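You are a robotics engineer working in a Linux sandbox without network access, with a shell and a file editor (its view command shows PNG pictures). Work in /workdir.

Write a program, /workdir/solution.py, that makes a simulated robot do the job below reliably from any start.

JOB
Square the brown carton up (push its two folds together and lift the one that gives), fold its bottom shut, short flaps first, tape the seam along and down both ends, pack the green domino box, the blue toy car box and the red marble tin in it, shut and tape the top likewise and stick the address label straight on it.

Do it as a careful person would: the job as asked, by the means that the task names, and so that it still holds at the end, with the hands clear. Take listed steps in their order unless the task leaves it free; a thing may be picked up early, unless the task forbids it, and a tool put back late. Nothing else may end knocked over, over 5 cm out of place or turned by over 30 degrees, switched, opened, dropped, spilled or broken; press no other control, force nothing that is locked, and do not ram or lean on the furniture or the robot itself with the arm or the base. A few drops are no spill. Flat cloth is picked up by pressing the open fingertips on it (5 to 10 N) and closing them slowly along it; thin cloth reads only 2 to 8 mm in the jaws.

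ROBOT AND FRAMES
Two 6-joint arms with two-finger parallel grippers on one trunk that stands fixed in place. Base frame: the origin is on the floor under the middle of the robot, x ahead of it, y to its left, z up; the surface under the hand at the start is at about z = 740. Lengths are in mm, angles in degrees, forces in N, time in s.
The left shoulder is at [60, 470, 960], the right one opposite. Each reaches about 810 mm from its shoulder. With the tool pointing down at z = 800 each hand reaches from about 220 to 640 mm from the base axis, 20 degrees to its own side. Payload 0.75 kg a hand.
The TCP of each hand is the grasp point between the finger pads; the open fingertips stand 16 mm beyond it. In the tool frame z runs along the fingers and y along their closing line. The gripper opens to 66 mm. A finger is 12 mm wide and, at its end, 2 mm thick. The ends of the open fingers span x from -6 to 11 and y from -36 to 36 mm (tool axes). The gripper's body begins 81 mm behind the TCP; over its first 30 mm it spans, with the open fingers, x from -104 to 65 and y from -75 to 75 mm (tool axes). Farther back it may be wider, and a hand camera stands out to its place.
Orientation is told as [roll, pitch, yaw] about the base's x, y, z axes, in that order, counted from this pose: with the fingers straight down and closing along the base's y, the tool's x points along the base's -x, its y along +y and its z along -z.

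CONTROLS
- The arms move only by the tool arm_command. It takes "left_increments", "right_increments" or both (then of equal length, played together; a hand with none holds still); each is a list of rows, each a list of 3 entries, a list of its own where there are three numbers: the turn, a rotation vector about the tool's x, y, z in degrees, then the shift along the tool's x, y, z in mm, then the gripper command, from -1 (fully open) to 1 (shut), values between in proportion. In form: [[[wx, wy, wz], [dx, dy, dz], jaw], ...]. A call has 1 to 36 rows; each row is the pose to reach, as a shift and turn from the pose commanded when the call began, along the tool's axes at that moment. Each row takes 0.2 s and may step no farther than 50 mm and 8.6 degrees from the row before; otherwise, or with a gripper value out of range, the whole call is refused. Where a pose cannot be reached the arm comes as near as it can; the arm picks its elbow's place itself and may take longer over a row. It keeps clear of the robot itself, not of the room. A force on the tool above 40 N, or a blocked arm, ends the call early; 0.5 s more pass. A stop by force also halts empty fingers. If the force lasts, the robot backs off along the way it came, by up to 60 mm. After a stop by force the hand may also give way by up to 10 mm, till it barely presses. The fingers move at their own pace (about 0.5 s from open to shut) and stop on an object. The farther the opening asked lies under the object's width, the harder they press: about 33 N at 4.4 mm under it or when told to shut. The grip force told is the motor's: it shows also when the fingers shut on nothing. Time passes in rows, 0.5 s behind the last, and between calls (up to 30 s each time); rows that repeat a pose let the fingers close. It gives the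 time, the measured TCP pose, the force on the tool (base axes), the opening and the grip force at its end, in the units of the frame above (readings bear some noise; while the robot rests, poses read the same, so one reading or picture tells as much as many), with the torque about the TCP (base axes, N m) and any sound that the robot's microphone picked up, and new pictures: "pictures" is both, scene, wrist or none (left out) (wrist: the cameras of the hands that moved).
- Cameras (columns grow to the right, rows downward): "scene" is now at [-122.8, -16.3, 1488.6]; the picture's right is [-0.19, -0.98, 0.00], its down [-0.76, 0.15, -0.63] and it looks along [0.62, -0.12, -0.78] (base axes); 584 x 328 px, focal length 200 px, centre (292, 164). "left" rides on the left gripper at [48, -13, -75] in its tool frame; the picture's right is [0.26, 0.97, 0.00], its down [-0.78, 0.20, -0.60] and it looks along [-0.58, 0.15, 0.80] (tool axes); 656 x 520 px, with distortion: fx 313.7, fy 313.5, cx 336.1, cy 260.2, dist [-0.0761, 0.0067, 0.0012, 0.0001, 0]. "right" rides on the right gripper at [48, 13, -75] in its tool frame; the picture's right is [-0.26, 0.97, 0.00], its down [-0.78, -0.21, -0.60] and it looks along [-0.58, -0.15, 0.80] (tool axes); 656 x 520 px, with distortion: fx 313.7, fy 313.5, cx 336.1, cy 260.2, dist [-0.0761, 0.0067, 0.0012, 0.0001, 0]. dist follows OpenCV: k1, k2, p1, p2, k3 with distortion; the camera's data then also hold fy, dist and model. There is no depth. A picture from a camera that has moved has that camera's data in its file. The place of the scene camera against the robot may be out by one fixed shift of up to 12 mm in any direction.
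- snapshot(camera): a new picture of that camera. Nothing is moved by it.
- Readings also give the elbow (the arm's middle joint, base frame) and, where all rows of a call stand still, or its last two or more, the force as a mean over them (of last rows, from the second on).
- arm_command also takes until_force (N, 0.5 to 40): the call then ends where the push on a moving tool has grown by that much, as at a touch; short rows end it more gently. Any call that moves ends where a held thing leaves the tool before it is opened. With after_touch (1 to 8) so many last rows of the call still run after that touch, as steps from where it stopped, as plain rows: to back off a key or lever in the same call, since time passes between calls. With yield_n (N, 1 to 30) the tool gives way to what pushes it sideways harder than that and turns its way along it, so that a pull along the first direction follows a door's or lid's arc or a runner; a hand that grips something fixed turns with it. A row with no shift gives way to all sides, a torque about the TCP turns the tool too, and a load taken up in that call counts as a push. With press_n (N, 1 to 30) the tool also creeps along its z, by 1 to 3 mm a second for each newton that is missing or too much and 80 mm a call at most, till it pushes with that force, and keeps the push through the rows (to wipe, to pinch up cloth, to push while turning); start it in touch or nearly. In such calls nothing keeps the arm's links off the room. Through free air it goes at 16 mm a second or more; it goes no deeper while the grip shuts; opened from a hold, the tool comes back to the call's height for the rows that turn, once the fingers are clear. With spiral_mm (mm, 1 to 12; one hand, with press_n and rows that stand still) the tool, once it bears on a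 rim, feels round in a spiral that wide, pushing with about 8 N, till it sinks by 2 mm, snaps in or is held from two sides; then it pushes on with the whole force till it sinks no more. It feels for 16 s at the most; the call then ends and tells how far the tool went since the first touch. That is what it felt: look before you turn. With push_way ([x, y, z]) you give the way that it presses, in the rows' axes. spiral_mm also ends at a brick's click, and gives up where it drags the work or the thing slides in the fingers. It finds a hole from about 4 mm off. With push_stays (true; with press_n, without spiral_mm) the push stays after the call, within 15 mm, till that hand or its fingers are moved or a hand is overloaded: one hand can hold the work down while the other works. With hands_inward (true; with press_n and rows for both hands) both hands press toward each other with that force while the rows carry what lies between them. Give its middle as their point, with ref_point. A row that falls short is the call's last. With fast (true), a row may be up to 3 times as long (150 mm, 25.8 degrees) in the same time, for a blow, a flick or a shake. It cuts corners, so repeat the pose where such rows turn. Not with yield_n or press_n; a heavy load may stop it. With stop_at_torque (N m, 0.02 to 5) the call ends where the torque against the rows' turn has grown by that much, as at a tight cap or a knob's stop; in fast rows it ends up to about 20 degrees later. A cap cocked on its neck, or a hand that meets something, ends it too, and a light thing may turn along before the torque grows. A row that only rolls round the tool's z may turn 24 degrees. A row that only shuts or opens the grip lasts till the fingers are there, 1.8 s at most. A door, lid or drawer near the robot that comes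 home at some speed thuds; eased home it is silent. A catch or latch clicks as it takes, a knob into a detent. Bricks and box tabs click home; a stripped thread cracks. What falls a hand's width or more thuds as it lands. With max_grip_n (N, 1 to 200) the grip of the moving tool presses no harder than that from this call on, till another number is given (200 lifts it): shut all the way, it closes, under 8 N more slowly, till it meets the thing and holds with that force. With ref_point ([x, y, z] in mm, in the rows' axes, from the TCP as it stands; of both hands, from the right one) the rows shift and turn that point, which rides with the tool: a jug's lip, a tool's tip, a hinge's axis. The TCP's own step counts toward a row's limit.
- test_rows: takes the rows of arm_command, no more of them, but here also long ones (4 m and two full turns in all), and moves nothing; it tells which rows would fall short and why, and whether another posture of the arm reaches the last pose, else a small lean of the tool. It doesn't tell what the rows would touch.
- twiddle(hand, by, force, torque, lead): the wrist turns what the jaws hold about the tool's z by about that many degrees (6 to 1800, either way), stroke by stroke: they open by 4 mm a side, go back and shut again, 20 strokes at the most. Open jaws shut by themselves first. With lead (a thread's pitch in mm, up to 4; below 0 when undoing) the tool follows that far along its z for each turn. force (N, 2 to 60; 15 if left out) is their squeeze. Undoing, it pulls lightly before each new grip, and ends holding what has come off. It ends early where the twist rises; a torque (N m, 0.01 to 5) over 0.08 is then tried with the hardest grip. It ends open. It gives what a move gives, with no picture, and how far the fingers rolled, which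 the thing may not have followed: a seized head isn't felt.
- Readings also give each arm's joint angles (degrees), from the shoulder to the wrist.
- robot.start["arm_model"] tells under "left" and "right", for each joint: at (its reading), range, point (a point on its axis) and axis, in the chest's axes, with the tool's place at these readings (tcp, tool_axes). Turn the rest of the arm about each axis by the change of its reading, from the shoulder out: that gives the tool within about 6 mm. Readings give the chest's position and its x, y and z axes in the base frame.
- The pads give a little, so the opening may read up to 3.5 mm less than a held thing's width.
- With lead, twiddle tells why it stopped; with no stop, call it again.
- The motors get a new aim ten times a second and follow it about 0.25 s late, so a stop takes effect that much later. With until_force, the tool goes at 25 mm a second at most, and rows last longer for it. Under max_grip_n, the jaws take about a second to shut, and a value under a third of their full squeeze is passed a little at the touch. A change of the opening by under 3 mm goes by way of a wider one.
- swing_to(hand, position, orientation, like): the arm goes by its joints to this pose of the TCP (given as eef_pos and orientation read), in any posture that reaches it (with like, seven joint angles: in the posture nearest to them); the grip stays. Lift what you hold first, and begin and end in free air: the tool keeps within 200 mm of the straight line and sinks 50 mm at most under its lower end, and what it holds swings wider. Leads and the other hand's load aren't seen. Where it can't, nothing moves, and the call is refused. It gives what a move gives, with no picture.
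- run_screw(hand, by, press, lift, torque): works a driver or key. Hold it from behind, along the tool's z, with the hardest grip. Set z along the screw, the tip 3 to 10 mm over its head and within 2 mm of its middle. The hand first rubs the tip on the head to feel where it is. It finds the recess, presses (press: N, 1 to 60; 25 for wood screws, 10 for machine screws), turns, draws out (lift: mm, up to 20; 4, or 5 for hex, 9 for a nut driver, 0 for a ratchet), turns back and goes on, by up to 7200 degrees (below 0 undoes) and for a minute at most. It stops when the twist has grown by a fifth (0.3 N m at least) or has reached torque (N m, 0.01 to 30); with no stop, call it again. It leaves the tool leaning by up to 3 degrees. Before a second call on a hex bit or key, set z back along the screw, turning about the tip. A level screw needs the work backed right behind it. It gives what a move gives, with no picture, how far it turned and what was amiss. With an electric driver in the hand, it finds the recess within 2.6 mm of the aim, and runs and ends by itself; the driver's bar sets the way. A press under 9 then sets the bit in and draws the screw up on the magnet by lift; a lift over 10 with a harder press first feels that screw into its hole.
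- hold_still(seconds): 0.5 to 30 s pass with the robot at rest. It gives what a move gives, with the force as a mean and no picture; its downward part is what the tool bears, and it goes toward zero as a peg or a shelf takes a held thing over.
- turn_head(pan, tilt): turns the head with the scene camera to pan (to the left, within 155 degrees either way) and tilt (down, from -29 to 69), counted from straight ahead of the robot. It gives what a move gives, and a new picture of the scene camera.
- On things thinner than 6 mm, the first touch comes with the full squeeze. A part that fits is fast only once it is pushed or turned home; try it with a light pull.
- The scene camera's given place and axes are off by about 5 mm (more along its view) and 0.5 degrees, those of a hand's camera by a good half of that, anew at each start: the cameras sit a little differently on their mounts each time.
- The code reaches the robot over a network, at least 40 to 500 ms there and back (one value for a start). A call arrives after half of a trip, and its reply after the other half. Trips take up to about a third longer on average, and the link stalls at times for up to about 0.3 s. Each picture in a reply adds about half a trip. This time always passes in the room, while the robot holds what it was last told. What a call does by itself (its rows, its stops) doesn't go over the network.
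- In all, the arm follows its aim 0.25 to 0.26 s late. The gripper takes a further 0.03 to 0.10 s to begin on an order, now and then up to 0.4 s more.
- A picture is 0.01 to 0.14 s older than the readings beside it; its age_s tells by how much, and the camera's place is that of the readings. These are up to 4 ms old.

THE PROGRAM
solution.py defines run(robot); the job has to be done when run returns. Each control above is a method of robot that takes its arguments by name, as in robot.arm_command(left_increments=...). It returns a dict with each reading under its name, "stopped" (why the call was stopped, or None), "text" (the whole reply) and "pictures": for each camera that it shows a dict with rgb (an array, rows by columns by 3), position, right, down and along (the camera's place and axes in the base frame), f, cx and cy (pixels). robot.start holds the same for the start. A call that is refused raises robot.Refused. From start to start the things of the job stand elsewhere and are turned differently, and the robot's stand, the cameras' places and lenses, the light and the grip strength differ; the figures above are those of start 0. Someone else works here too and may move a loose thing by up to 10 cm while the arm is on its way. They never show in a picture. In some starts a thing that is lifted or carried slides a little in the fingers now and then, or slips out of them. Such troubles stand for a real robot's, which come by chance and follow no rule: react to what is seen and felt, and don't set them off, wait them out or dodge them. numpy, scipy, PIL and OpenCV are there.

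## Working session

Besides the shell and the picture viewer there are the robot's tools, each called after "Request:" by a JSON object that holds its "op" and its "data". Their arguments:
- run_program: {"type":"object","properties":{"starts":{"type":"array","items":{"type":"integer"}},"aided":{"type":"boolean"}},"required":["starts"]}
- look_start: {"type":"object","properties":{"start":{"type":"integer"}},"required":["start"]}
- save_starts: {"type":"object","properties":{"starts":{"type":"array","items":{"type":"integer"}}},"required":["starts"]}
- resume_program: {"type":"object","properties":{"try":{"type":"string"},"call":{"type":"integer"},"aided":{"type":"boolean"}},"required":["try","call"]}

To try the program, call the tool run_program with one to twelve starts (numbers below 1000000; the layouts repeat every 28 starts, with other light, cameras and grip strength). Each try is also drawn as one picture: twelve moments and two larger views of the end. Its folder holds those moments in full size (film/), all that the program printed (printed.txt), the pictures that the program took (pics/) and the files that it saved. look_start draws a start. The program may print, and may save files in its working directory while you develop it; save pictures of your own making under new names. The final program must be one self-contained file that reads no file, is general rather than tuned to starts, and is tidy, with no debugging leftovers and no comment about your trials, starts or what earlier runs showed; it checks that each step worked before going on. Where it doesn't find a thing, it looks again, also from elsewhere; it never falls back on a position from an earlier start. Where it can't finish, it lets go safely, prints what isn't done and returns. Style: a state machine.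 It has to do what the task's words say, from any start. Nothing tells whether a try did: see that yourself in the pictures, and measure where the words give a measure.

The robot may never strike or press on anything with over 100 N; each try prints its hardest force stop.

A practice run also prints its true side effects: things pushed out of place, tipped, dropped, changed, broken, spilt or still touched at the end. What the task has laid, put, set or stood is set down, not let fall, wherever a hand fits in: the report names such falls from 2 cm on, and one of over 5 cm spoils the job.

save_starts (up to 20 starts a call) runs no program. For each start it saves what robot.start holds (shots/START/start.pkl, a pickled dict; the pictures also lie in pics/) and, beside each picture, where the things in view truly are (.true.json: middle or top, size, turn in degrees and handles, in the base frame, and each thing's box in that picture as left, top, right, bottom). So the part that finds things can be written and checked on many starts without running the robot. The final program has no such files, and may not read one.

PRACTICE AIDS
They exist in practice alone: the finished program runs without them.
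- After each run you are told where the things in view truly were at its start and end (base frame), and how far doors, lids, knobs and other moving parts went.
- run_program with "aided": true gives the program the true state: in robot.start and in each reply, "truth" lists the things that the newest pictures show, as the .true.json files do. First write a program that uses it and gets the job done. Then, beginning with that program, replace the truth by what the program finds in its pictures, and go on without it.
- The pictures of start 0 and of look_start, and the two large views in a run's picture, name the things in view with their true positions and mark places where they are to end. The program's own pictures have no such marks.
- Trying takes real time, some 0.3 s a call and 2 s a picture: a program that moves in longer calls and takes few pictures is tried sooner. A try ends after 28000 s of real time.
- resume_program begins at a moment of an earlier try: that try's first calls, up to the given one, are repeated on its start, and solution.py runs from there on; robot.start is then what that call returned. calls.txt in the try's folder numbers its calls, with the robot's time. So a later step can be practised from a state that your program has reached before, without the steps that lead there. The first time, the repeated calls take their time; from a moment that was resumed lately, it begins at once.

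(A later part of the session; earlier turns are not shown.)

```bash
cd /workdir; ls; ls src dev tools; wc -l src/* dev/* tools/*; cat src/a_geo.py
```

```text
L
__pycache__
dev
pics
runs
shots
solution.py
src
start0
tools
view
dev:
devlib.py
e1.py
e10.py
e11.py
e12.py
e13.py
e14.py
e15.py
e16.py
e17.py
e18.py
e19.py
e2.py
e20.py
e21.py
e22.py
e23.py
e24.py
e25.py
e26.py
e27.py
e28.py
e29.py
e3.py
e30.py
e31.py
e32.py
e33.py
e34.py
e35.py
e36.py
e37.py
e38.py
e39.py
e4.py
e40.py
e5.py
e6.py
e7.py
e8.py
e9.py
kin.py
lib0.py

src:
a_geo.py
b_route.py
c_rig.py
d_cam.py

tools:
b2.py
ba.py
base.py
design.py
design2.py
dry
errs.py
lag1.py
lag2.py
lag3.py
lag4.py
last
lay.py
mk
mont.py
study.py
t.py
t2.py
t3.py
t4.py
t5.py
   202 src/a_geo.py
    92 src/b_route.py
   250 src/c_rig.py
    40 src/d_cam.py
   125 dev/devlib.py
    14 dev/e1.py
    22 dev/e10.py
    26 dev/e11.py
    20 dev/e12.py
    14 dev/e13.py
    13 dev/e14.py
    12 dev/e15.py
    13 dev/e16.py
    29 dev/e17.py
    19 dev/e18.py
    29 dev/e19.py
    38 dev/e2.py
    18 dev/e20.py
    32 dev/e21.py
    19 dev/e22.py
    14 dev/e23.py
    17 dev/e24.py
    15 dev/e25.py
    15 dev/e26.py
    41 dev/e27.py
    48 dev/e28.py
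    15 dev/e29.py
    28 dev/e3.py
    21 dev/e30.py
    35 dev/e31.py
    40 dev/e32.py
    33 dev/e33.py
    31 dev/e34.py
    36 dev/e35.py
    71 dev/e36.py
    18 dev/e37.py
    20 dev/e38.py
    49 dev/e39.py
    19 dev/e4.py
    30 dev/e40.py
    25 dev/e5.py
    13 dev/e6.py
    25 dev/e7.py
    15 dev/e8.py
    33 dev/e9.py
    46 dev/kin.py
    64 dev/lib0.py
    31 tools/b2.py
    68 tools/ba.py
    41 tools/base.py
    58 tools/design.py
    59 tools/design2.py
    42 tools/dry
     6 tools/errs.py
    14 tools/lag1.py
    12 tools/lag2.py
    22 tools/lag3.py
    17 tools/lag4.py
     2 tools/last
    17 tools/lay.py
    10 tools/mk
    18 tools/mont.py
    43 tools/study.py
    28 tools/t.py
    18 tools/t2.py
    40 tools/t3.py
    15 tools/t4.py
    23 tools/t5.py
  2428 total
import re
from collections import namedtuple

import numpy as np
import cv2
from scipy import ndimage
from scipy.optimize import least_squares
from scipy.sparse.csgraph import shortest_path
from scipy.spatial.transform import Rotation

# ---------------------------------------------------------------- geometry

TABLE = 740.0
UP = np.array([0.0, 0.0, 1.0])
TOOL_DOWN = np.diag([-1.0, 1.0, -1.0])


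def V(*values):
    return np.array(values, float)


def norm(v):
    return float(np.linalg.norm(v))


def unit(v):
    return np.asarray(v, float) / norm(v)


def wrap(angle, period=360.0):
    return (angle + period / 2) % period - period / 2


def sind(angle):
    return np.sin(np.radians(angle))


def cosd(angle):
    return np.cos(np.radians(angle))


def heading(v):
    return float(np.degrees(np.arctan2(v[1], v[0])))


def Rx(a):
    c, s = cosd(a), sind(a)
    return np.array([[1, 0, 0], [0, c, -s], [0, s, c]])


def Ry(a):
    c, s = cosd(a), sind(a)
    return np.array([[c, 0, s], [0, 1, 0], [-s, 0, c]])


def Rz(a):
    c, s = cosd(a), sind(a)
    return np.array([[c, -s, 0], [s, c, 0], [0, 0, 1]])


def turn(vector):
    """Rotation matrix of a rotation vector in degrees."""
    return cv2.Rodrigues(np.radians(np.asarray(vector, float)))[0]


def turn_of(R):
    """Rotation vector, in degrees, of a rotation matrix."""
    return Rotation.from_matrix(R).as_rotvec(degrees=True)


def from_rpy(angles):
    return Rz(angles[2]) @ Ry(angles[1]) @ Rx(angles[0]) @ TOOL_DOWN


def to_rpy(R):
    return Rotation.from_matrix(R @ TOOL_DOWN).as_euler("xyz", degrees=True)


def axes(z, x=None, y=None):
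    """Axes with the given z, and with x or y as near as can be to the given one."""
    z = unit(z)
    if x is not None:
        y = np.cross(z, x)
    x = unit(np.cross(y, z))
    return np.column_stack([x, np.cross(z, x), z])


class Pose:
    """A rigid frame. pose @ other chains frames; pose.at(...) maps points out of it."""

    def __init__(self, p, R=None):
        self.p = np.array(p, float)
        self.R = np.eye(3) if R is None else np.array(R, float)

    def __matmul__(self, other):
        return Pose(self.p + self.R @ other.p, self.R @ other.R)

    def __add__(self, shift):
        return Pose(self.p + shift, self.R)

    def __sub__(self, shift):
        return Pose(self.p - shift, self.R)

    def inv(self):
        return Pose(-self.R.T @ self.p, self.R.T)

    def at(self, *point):
        return np.asarray(point[0] if len(point) == 1 else point, float) @ self.R.T + self.p

    def local(self, points):
        return (np.asarray(points, float) - self.p) @ self.R

    def shifted(self, *shift):
        return Pose(self.at(*shift), self.R)

    def turned(self, vector, about):
        R = turn(vector)
        return Pose(about + R @ (self.p - about), R @ self.R)

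    def blend(self, other, t):
        return Pose(self.p + t * (other.p - self.p), self.R @ turn(t * turn_of(self.R.T @ other.R)))

    def gap(self, other):
        return norm(self.p - other.p), norm(turn_of(self.R.T @ other.R))

    @property
    def yaw(self):
        return heading(self.R[:, 0])


class Trouble(Exception):
    """A step that did not work out."""


# ---------------------------------------------------------------- arm kinematics

SHOULDER = {"left": V(60, 470, 960), "right": V(60, -470, 960)}
SIDE = {"left": 1.0, "right": -1.0}
UPPER_ARM, ELBOW_KINK, FOREARM, HAND = 305.94, 11.31, 300.0, 199.8
JOINT_LOW = V(-175, -104, 2, -175, -105, -175)
JOINT_HIGH = V(175, 70, 178, 175, 126, 175)


def links(side, q):
    """Elbow, wrist centre and tool pose at the given joint angles."""
    s = -SIDE[side]
    waist = Rz(s * q[0])
    elbow = SHOULDER[side] + UPPER_ARM * (waist @ Ry(q[1] + ELBOW_KINK))[:, 2]
    forearm = waist @ Ry(q[1] + q[2])
    wrist = elbow + FOREARM * forearm[:, 2]
    R = forearm @ Rz(s * q[3]) @ Ry(q[4]) @ Rz(s * q[5])
    return elbow, wrist, Pose(wrist + HAND * R[:, 2], R)


def forward(side, q):
    return links(side, q)[2]


def levers(side, q):
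    """How elbow, wrist and TCP move with each joint, in metres a radian: [joint, point, axis]."""
    def points(angles):
        elbow, wrist, tool = links(side, angles)
        return np.array([elbow, wrist, tool.p])
    return (np.array([points(q + 0.01 * row) for row in np.eye(6)]) - points(q)) / np.radians(10)


def postures(side, pose):
    """The two sets of joint angles that give a tool pose (none if it is too far)."""
    s = -SIDE[side]
    w = pose.p - HAND * pose.R[:, 2] - SHOULDER[side]
    d = norm(w)
    if not 60 < d < UPPER_ARM + FOREARM - 0.3:
        return []
    lean = np.degrees(np.arctan2(np.hypot(w[0], w[1]), w[2]))
    q2 = lean - ELBOW_KINK - np.degrees(np.arccos((UPPER_ARM**2 + d * d - FOREARM**2) / (2 * UPPER_ARM * d)))
    q3 = lean - q2 + np.degrees(np.arccos((FOREARM**2 + d * d - UPPER_ARM**2) / (2 * FOREARM * d)))
    M = (Rz(heading(w)) @ Ry(q2 + q3)).T @ pose.R
    q4, q6 = heading(M[:, 2]), heading([-M[2, 0], M[2, 1]])
    q5 = np.degrees(np.arccos(np.clip(M[2, 2], -1, 1)))
    return [V(s * heading(w), q2, q3, s * wrap(q4 + flip), sign * q5, s * wrap(q6 + flip))
            for flip, sign in ((0, 1), (180, -1))]


def nearest_posture(side, pose, near):
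    options = [near + wrap(q - near) for q in postures(side, pose)]
    return min(options, key=lambda q: norm(q - near)) if options else None


def within_reach(side, pose, reach=588.0):
    """The pose, leant about the fingertips toward the shoulder as far as the reach demands."""
    tips = pose.at(0, 0, 16)
    for _ in range(40):
        wrist = pose.at(0, 0, -HAND)
        if norm(wrist - SHOULDER[side]) <= reach:
            break
        pose = pose.turned(unit(np.cross(wrist - tips, SHOULDER[side] - tips)), tips)
    return pose


def slack(q):
    """Degrees left to the nearest joint limit; a nearly straight elbow counts as one."""
    return float(min(np.min(q - JOINT_LOW), np.min(JOINT_HIGH - q), q[2] - 22))
```

```bash
cd /workdir; cat src/b_route.py src/c_rig.py src/d_cam.py
```

```text
# ---------------------------------------------------------------- finding a free way


def lattice(xs, ys, zs):
    return np.array([(x, y, z) for x in xs for y in ys for z in zs], float)


GRIPPER_BODY = np.vstack([lattice((-18, 18), np.linspace(-78, 78, 5), (-75, -112)),
                          lattice((62,), (-34, 0, 34), (-75, -110)),
                          lattice((-115, -86, -58), (-21, 21), (-88, -120, -155)),
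                          lattice((-32, 32), (-32, 32), (-150, -200))])


def hand_points(gap):
    """Points on the outside of a hand, in the tool frame. The fingers are wedges."""
    fingers = [lattice((-6 - 0.25 * d, 11 + 0.25 * d), np.array([-1, 1]) * (gap / 2 + 2 + min(0.45 * d, 24)), (16 - d,))
               for d in (0, 22, 44, 66)]
    return np.vstack(fingers + [GRIPPER_BODY])


class Block:
    """A box to keep clear of, given by two opposite corners in a frame."""

    def __init__(self, frame, low, high):
        self.frame, self.low, self.high = frame, V(*low), V(*high)

    def distance(self, points):
        local = self.frame.local(points)
        beyond = np.maximum(self.low - local, local - self.high)
        return np.linalg.norm(np.maximum(beyond, 0), axis=-1) + np.minimum(beyond.max(-1), 0)


ORIGIN = Pose((0, 0, 0))
FURNITURE = [Block(ORIGIN, (0, -2000, 0), (2000, 2000, TABLE)), Block(ORIGIN, (-500, -800, 0), (213, 800, 833))]


def clearance(arm, q, blocks):
    """The least distance from hand, load and forearm to any of the blocks."""
    elbow, wrist, tool = links(arm.side, q)
    outline = tool.at(np.vstack([hand_points(arm.gap), arm.load]))
    forearm = np.linspace(elbow, wrist, 6)
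    return min(min(b.distance(outline).min(), b.distance(forearm).min() - 40) for b in blocks)


def blocks_of(arm):
    """An arm where it stands, as blocks for the other one to avoid."""
    elbow, wrist, tool = links(arm.side, arm.q_goal)
    blocks = [Block(tool, (-25, -60, -80), (30, 60, 16)), Block(tool, (-115, -80, -215), (62, 80, -75)),
              Block(Pose(elbow, axes(wrist - elbow, x=UP)), (-40, -40, -40), (40, 40, FOREARM + 40))]
    return blocks + ([Block(tool, arm.load.min(0), arm.load.max(0))] if len(arm.load) else [])


def joint_length(a, b):
    return norm((a - b) * V(1, 1, 0.8, 0.4, 0.5, 0.25))


def find_route(arm, target, blocks, margin=28.0):
    """Joint angles to pass, the target last, that keep the arm clear of the blocks."""
    nodes = [arm.q_goal, target]
    ends = [(forward(arm.side, q), clearance(arm, q, blocks)) for q in nodes]

    def free(q):
        tool = forward(arm.side, q)
        needed = min([margin] + [room - 4 + 0.15 * norm(tool.p - pose.p) for pose, room in ends])
        return slack(q) >= 0 and clearance(arm, q, blocks) >= needed

    def open_between(a, b):
        steps = np.linspace(a, b, int(joint_length(a, b) / 1.5) + 2)
        return all(free(q) for q in np.random.default_rng(0).permutation(steps))

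    random = np.random.default_rng(0)
    shut = set()
    for _ in range(8):
        while True:
            cost = np.array([[0 if (i, j) in shut else joint_length(a, b) + 10 for j, b in enumerate(nodes)]
                             for i, a in enumerate(nodes)])
            before = shortest_path(cost, indices=0, return_predecessors=True)[1]
            if before[1] < 0:
                break
            way = [1]
            while way[0]:
                way.insert(0, before[way[0]])
            blocked = next(((i, j) for i, j in zip(way, way[1:]) if not open_between(nodes[i], nodes[j])), None)
            if blocked is None:
                return [nodes[i] for i in way[1:]]
            shut |= {blocked, blocked[::-1]}
        for t in np.repeat((0, 0.5, 1), 5):
            q = nodes[0] + t * (target - nodes[0]) + random.normal(V(-6, -14, 0, 0, 0, 0), V(10, 10, 12, 10, 14, 10))
            if free(q):
                nodes.append(q)
    raise Trouble("there is no free way for the %s arm" % arm.side)

# ---------------------------------------------------------------- moving the arms

OPEN, SHUT = -1.0, 1.0
Row = namedtuple("Row", "aim q play jaw push")


def jaw_for(gap):
    return float(np.clip(1 - gap / 33.0, OPEN, SHUT))


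class Arm:
    """One arm. All poses and joint angles are true ones, that is readings plus offsets."""

    SOFTNESS = V(0.33, 0.21, 0.2, 0.72, 0.3, 2.0)    # degrees that each joint gives per N m
    MASSES = V(0.92, 0.87, 0.3)                      # kg, as if at elbow, wrist and TCP

    def __init__(self, side):
        self.side = side
        self.offsets = np.zeros(6)      # true joint angles less the motors' readings
        self.mount = None               # the hand camera in the tool frame
        self.q_read = None
        self.aim = None                 # pose last commanded, as the motors count
        self.unsure = False             # whether a stop has left that pose in doubt
        self.q_goal = None              # joint angles last asked for
        self.play = np.zeros(6)         # the way each joint last moved, -1 to 1
        self.trim = np.zeros(6)         # lag that the friction model leaves over
        self.push = np.zeros(3)         # force that the tool is to exert
        self.jaw = OPEN
        self.force = np.zeros(3)
        self.gap = 66.0
        self.load = np.zeros((0, 3))    # points on what the hand holds, in the tool frame

    def read(self, reply):
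        self.q_read = np.delete(V(*reply[self.side + "_joint angles"]), 2)
        self.as_read = Pose(reply[self.side + "_eef_pos"], from_rpy(reply[self.side + "_orientation"]))
        self.force = V(*reply[self.side + "_ft_force"])
        self.torque = V(*reply[self.side + "_torque"])
        self.gap = reply[self.side + "_finger_gap"]

    @property
    def q(self):
        return self.q_read + self.offsets

    @property
    def pose(self):
        return forward(self.side, self.q)

    @property
    def goal(self):
        return forward(self.side, self.q_goal)

    def command_for(self, q, play, push=(0, 0, 0)):
        """The pose to command so that weight, friction and the push leave the joints at q."""
        arms = levers(self.side, q)
        load = -9.81 * arms[:, :, 2] @ self.MASSES
        sag = V(0, 0.31, -0.16, 0, 0.05, 0) + V(0, 0.165, 0.13, 0.86, 0.26, 0) * load
        friction = V(0.18, 0.52, 0.43, 0.15, 0.26, 0.2) + V(0, 0.098, 0, 0.25, 0.07, 0) * np.abs(load)
        give = self.SOFTNESS * (arms[:, 2] @ push)
        return forward(self.side, q - self.offsets - sag + friction * play - self.trim + give)

    def solve(self, pose, near=None):
        q = nearest_posture(self.side, pose, self.q_goal if near is None else near)
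        if q is None or slack(q) < 0:
            raise Trouble("the %s hand cannot reach %s" % (self.side, np.round(pose.p)))
        return q


class Rig:
    """Both arms, and the calls that move them."""

    ROW, ROWS = (49.0, 8.4), 36

    def __init__(self, robot):
        self.robot = robot
        self.left, self.right = self.arms = Arm("left"), Arm("right")
        self.calls = 0
        self.things = {}                # blocks to keep clear of, by name
        self.take(robot.start)
        for arm in self.arms:
            arm.aim, arm.q_goal = arm.as_read, arm.q

    def take(self, reply):
        self.reply = reply
        for arm in self.arms:
            if arm.side + "_eef_pos" in reply:
                arm.read(reply)
        return reply

    def call(self, name, **arguments):
        self.calls += 1
        return self.take(getattr(self.robot, name)(**arguments))

    def swing(self, arm, q, push=(0, 0, 0)):
        """Go by the joints through free air. This also makes the commanded pose known exactly."""
        arm.play = np.clip(np.trunc((q - arm.q) / 0.3), -1, 1)
        arm.trim = np.zeros(6)
        aim = arm.command_for(q, arm.play, push)
        self.call("swing_to", hand=arm.side, position=aim.p.tolist(), orientation=to_rpy(aim.R).tolist(),
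                  like=np.insert(q - arm.offsets, 2, 0).tolist())
        arm.aim, arm.q_goal, arm.unsure = aim, np.array(q), False

    def run(self, joints, jaws=None, push=None, rest=False, **options):
        """Play lists of joint angles, one list for each moving arm, in step. True if not stopped.

        jaws gives lists of gripper commands likewise, push the forces to build up on the way.
        With rest the command ends in the middle of the friction, where the joints do not creep.
        """
        count = max(len(qs) for qs in joints.values())
        plan = {}
        for arm, qs in joints.items():
            grips, force = (jaws or {}).get(arm, [arm.jaw]), (push or {}).get(arm, arm.push)
            plan[arm] = [(qs[min(i, len(qs) - 1)], grips[min(i, len(grips) - 1)],
                          arm.push + (force - arm.push) * min(i + 1, count) / count, i < count + 2)
                         for i in range(count + 3 * rest)]
        done, slips = 0, 0
        while done < count + 3 * rest:
            rows, reached = self.rows_for({arm: steps[done:] for arm, steps in plan.items()})
            stop = self.send(rows, options)
            if not stop:
                done += reached[-1]
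                continue
            # Fingers that only brush past card count as holding it, so this stop can be idle.
            slips += 1
            if "left the tool" not in stop or slips > 8 or any(len(arm.load) and arm.gap < 1.5 for arm in joints):
                return False
            for arm in joints:
                self.swing(arm, arm.q, plan[arm][min(done + reached[-1], count) - 1][2])
            row = re.search(r"row (\d+)", stop)
            done += ([0] + reached)[min(int(row.group(1)) - 1, len(reached))] if row else 0
        return True

    def rows_for(self, plan):
        """Rows for one call, and for each row how many steps of the plan are done after it."""
        last = {arm: Row(arm.aim, arm.q_goal, arm.play, arm.jaw, arm.push) for arm in plan}
        rows, reached = {arm: [] for arm in plan}, []
        for i, steps in enumerate(zip(*plan.values())):
            new, parts = {}, 1
            for arm, (q, jaw, force, moving) in zip(plan, steps):
                play = np.clip(last[arm].play + (q - last[arm].q) / 0.15, -1, 1) * moving
                arm.trim = arm.trim * np.exp(-np.abs(q - last[arm].q) / 4)
                new[arm] = Row(arm.command_for(q, play, force), q, play, jaw, force)
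                parts = max(parts, *np.ceil(np.divide(last[arm].aim.gap(new[arm].aim), self.ROW)).astype(int))
            if len(reached) + parts > self.ROWS and reached:
                break
            for arm in plan:
                rows[arm] += [new[arm]._replace(aim=last[arm].aim.blend(new[arm].aim, t))
                              for t in np.arange(1, parts + 1) / parts]
            reached += [i] * (parts - 1) + [i + 1]
            last = new
        return rows, reached

    def send(self, rows, options):
        """One call of arm_command. Gives the reason if it was stopped."""
        arguments = dict(options, pictures="none")
        for arm, arm_rows in rows.items():
            steps = [(arm.aim.inv() @ row.aim, row.jaw) for row in arm_rows]
            arguments[arm.side + "_increments"] = [[turn_of(s.R).tolist(), s.p.tolist(), float(jaw)] for s, jaw in steps]
        reply = self.call("arm_command", **arguments)
        for arm, arm_rows in rows.items():
            if reply["stopped"]:
                row = min(arm_rows, key=lambda r: sum(r.aim.gap(arm.as_read)))
                arm.aim, arm.q_goal, arm.jaw, arm.push, arm.unsure = arm.as_read, arm.q, row.jaw, np.zeros(3), True
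            else:
                arm.aim, arm.q_goal, arm.play, arm.jaw, arm.push = arm_rows[-1]
        return reply["stopped"] and "%s %s" % (reply["stopped"], reply["text"])

    def move(self, paths, step=25.0, spin=6.0, hold=0, **options):
        """Move tools along straight lines through poses; paths maps each arm to its poses."""
        paths = {arm: p if isinstance(p, list) else [p] for arm, p in paths.items()}
        now = {arm: arm.goal for arm in paths}
        joints = {arm: [] for arm in paths}
        for i in range(max(len(p) for p in paths.values())):
            ahead = {arm: p[min(i, len(p) - 1)] for arm, p in paths.items()}
            parts = max(1, *(int(np.ceil(max(np.divide(now[arm].gap(ahead[arm]), (step, spin))) - 1e-6)) for arm in paths))
            for arm in paths:
                for t in np.arange(1, parts + 1) / parts:
                    joints[arm].append(arm.solve(now[arm].blend(ahead[arm], t), joints[arm][-1] if joints[arm] else None))
            now = ahead
        return self.run({arm: qs + qs[-1:] * hold for arm, qs in joints.items()}, **options)

    def glide(self, targets, step=42.0, spin=7.5, **options):
        """Move by the joints, evenly, through lists of joint angles."""
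        targets = {arm: q if isinstance(q, list) else [q] for arm, q in targets.items()}
        joints = {}
        for arm, stops in targets.items():
            joints[arm], q = [], arm.q_goal
            for stop in stops:
                probe = [forward(arm.side, q + t * (stop - q)) for t in np.linspace(0, 1, 9)]
                parts = max(max(np.divide(a.gap(b), (step, spin))) for a, b in zip(probe, probe[1:])) * 8
                parts = int(np.ceil(max(parts, np.abs(stop - q).max() / 10, 1)))
                joints[arm] += [q + t * (stop - q) for t in np.arange(1, parts + 1) / parts]
                q = stop
        return self.run(joints, **options)

    def other(self, arm):
        return self.left if arm is self.right else self.right

    def obstacles(self, arm):
        return FURNITURE + list(self.things.values()) + blocks_of(self.other(arm))

    def posture_for(self, arm, poses):
        """Joint angles for the first pose, such that the others can follow without a wrist flip."""
        best = None
        for first in postures(arm.side, poses[0]):
            qs = [first]
            for a, b in zip(poses, poses[1:]):
                for t in (0.25, 0.5, 0.75, 1):
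                    qs.append(None if qs[-1] is None else nearest_posture(arm.side, a.blend(b, t), qs[-1]))
            if qs[-1] is not None and min(map(slack, qs)) >= 0:
                cost = joint_length(first, arm.q_goal) + 8 * max(12 - min(map(slack, qs)), 0) + 40 * (first[4] < 0)
                if best is None or cost < best[0]:
                    best = cost, first
        if best is None:
            raise Trouble("the %s hand cannot reach %s" % (arm.side, np.round(poses[0].p)))
        return best[1]

    def travel(self, arm, *poses):
        """Go round all obstacles to the first pose. The other poses are the ones to follow."""
        target = self.posture_for(arm, poses) if isinstance(poses[0], Pose) else poses[0]
        if not self.glide({arm: find_route(arm, target, self.obstacles(arm))}, rest=not arm.unsure):
            raise Trouble("the %s arm was stopped on its way" % arm.side)
        if arm.unsure:
            self.swing(arm, target)

    def settle(self, *arms, within=2.5, tries=2):
        """Correct what is left between the goal and the reading. For free air only."""
        for _ in range(tries):
            off = [a for a in arms if a.pose.gap(a.goal)[0] > within or a.pose.gap(a.goal)[1] > 0.4 * within]
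            if not off:
                return
            for arm in off:
                error = arm.q - arm.q_goal
                error[np.abs(error) < V(0.06, 0.06, 0.08, 0.15, 0.15, 0.25)] = 0
                reverse = error * arm.play > 0
                error[reverse & (np.abs(error) < 0.25)] = 0
                arm.play = np.where(error != 0, -np.sign(error), arm.play)
                arm.trim = np.clip(np.where(reverse & (error != 0), -0.1 * np.sign(error), arm.trim + error), -2, 2)
            self.run({arm: [arm.q_goal] for arm in off}, rest=True)

    def grip(self, jaws, rows=3, **options):
        self.run({arm: [arm.q_goal] * rows for arm in jaws}, {arm: [jaw] for arm, jaw in jaws.items()}, **options)

    def picture(self, source):
        """A new picture of the scene camera or of an arm's camera, with its true place."""
        name = source if source == "scene" else source.side
        data = self.call("snapshot", camera=name)["pictures"][name]
        if source == "scene":
            return Camera(data, self.head @ Camera.told(data))
        return Camera(data, source.pose @ source.mount)

# ---------------------------------------------------------------- cameras


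class Camera:
    """A picture together with the pose (x right, y down, z along) and lens that it was taken with."""

    def __init__(self, data, pose=None):
        self.rgb = np.asarray(data["rgb"])
        self.pose = pose or self.told(data)
        self.f = V(data["f"], data.get("fy", data["f"]))
        self.centre = V(data["cx"], data["cy"])
        self.dist = np.array(data.get("dist", np.zeros(5)), float)

    @staticmethod
    def told(data):
        return Pose(data["position"], axes(data["along"], x=data["right"]))

    def project(self, points):
        local = self.pose.local(points)
        depth = np.maximum(local[..., 2], 1.0)
        x, y = np.clip(local[..., 0] / depth, -2, 2), np.clip(local[..., 1] / depth, -2, 2)
        k1, k2, p1, p2, k3 = self.dist
        r2 = x * x + y * y
        k = 1 + r2 * (k1 + r2 * (k2 + r2 * k3))
        return self.centre + self.f * np.stack([x * k + 2 * p1 * x * y + p2 * (r2 + 2 * x * x),
                                                y * k + p1 * (r2 + 2 * y * y) + 2 * p2 * x * y], -1)

    def normalised(self, pixels):
        K = np.array([[self.f[0], 0, self.centre[0]], [0, self.f[1], self.centre[1]], [0, 0, 1]])
        pixels = np.asarray(pixels, float).reshape(-1, 1, 2)
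        return cv2.undistortPointsIter(pixels, K, self.dist, None, None, (3, 20, 1e-9))[:, 0]

    def rays(self, pixels):
        flat = self.normalised(pixels)
        return np.column_stack([flat, np.ones(len(flat))]) @ self.pose.R.T

    def on_level(self, pixels, z):
        rays = self.rays(pixels)
        return self.pose.p + rays * (z - self.pose.p[2]) / np.minimum(rays[:, 2:], -1e-3)
```

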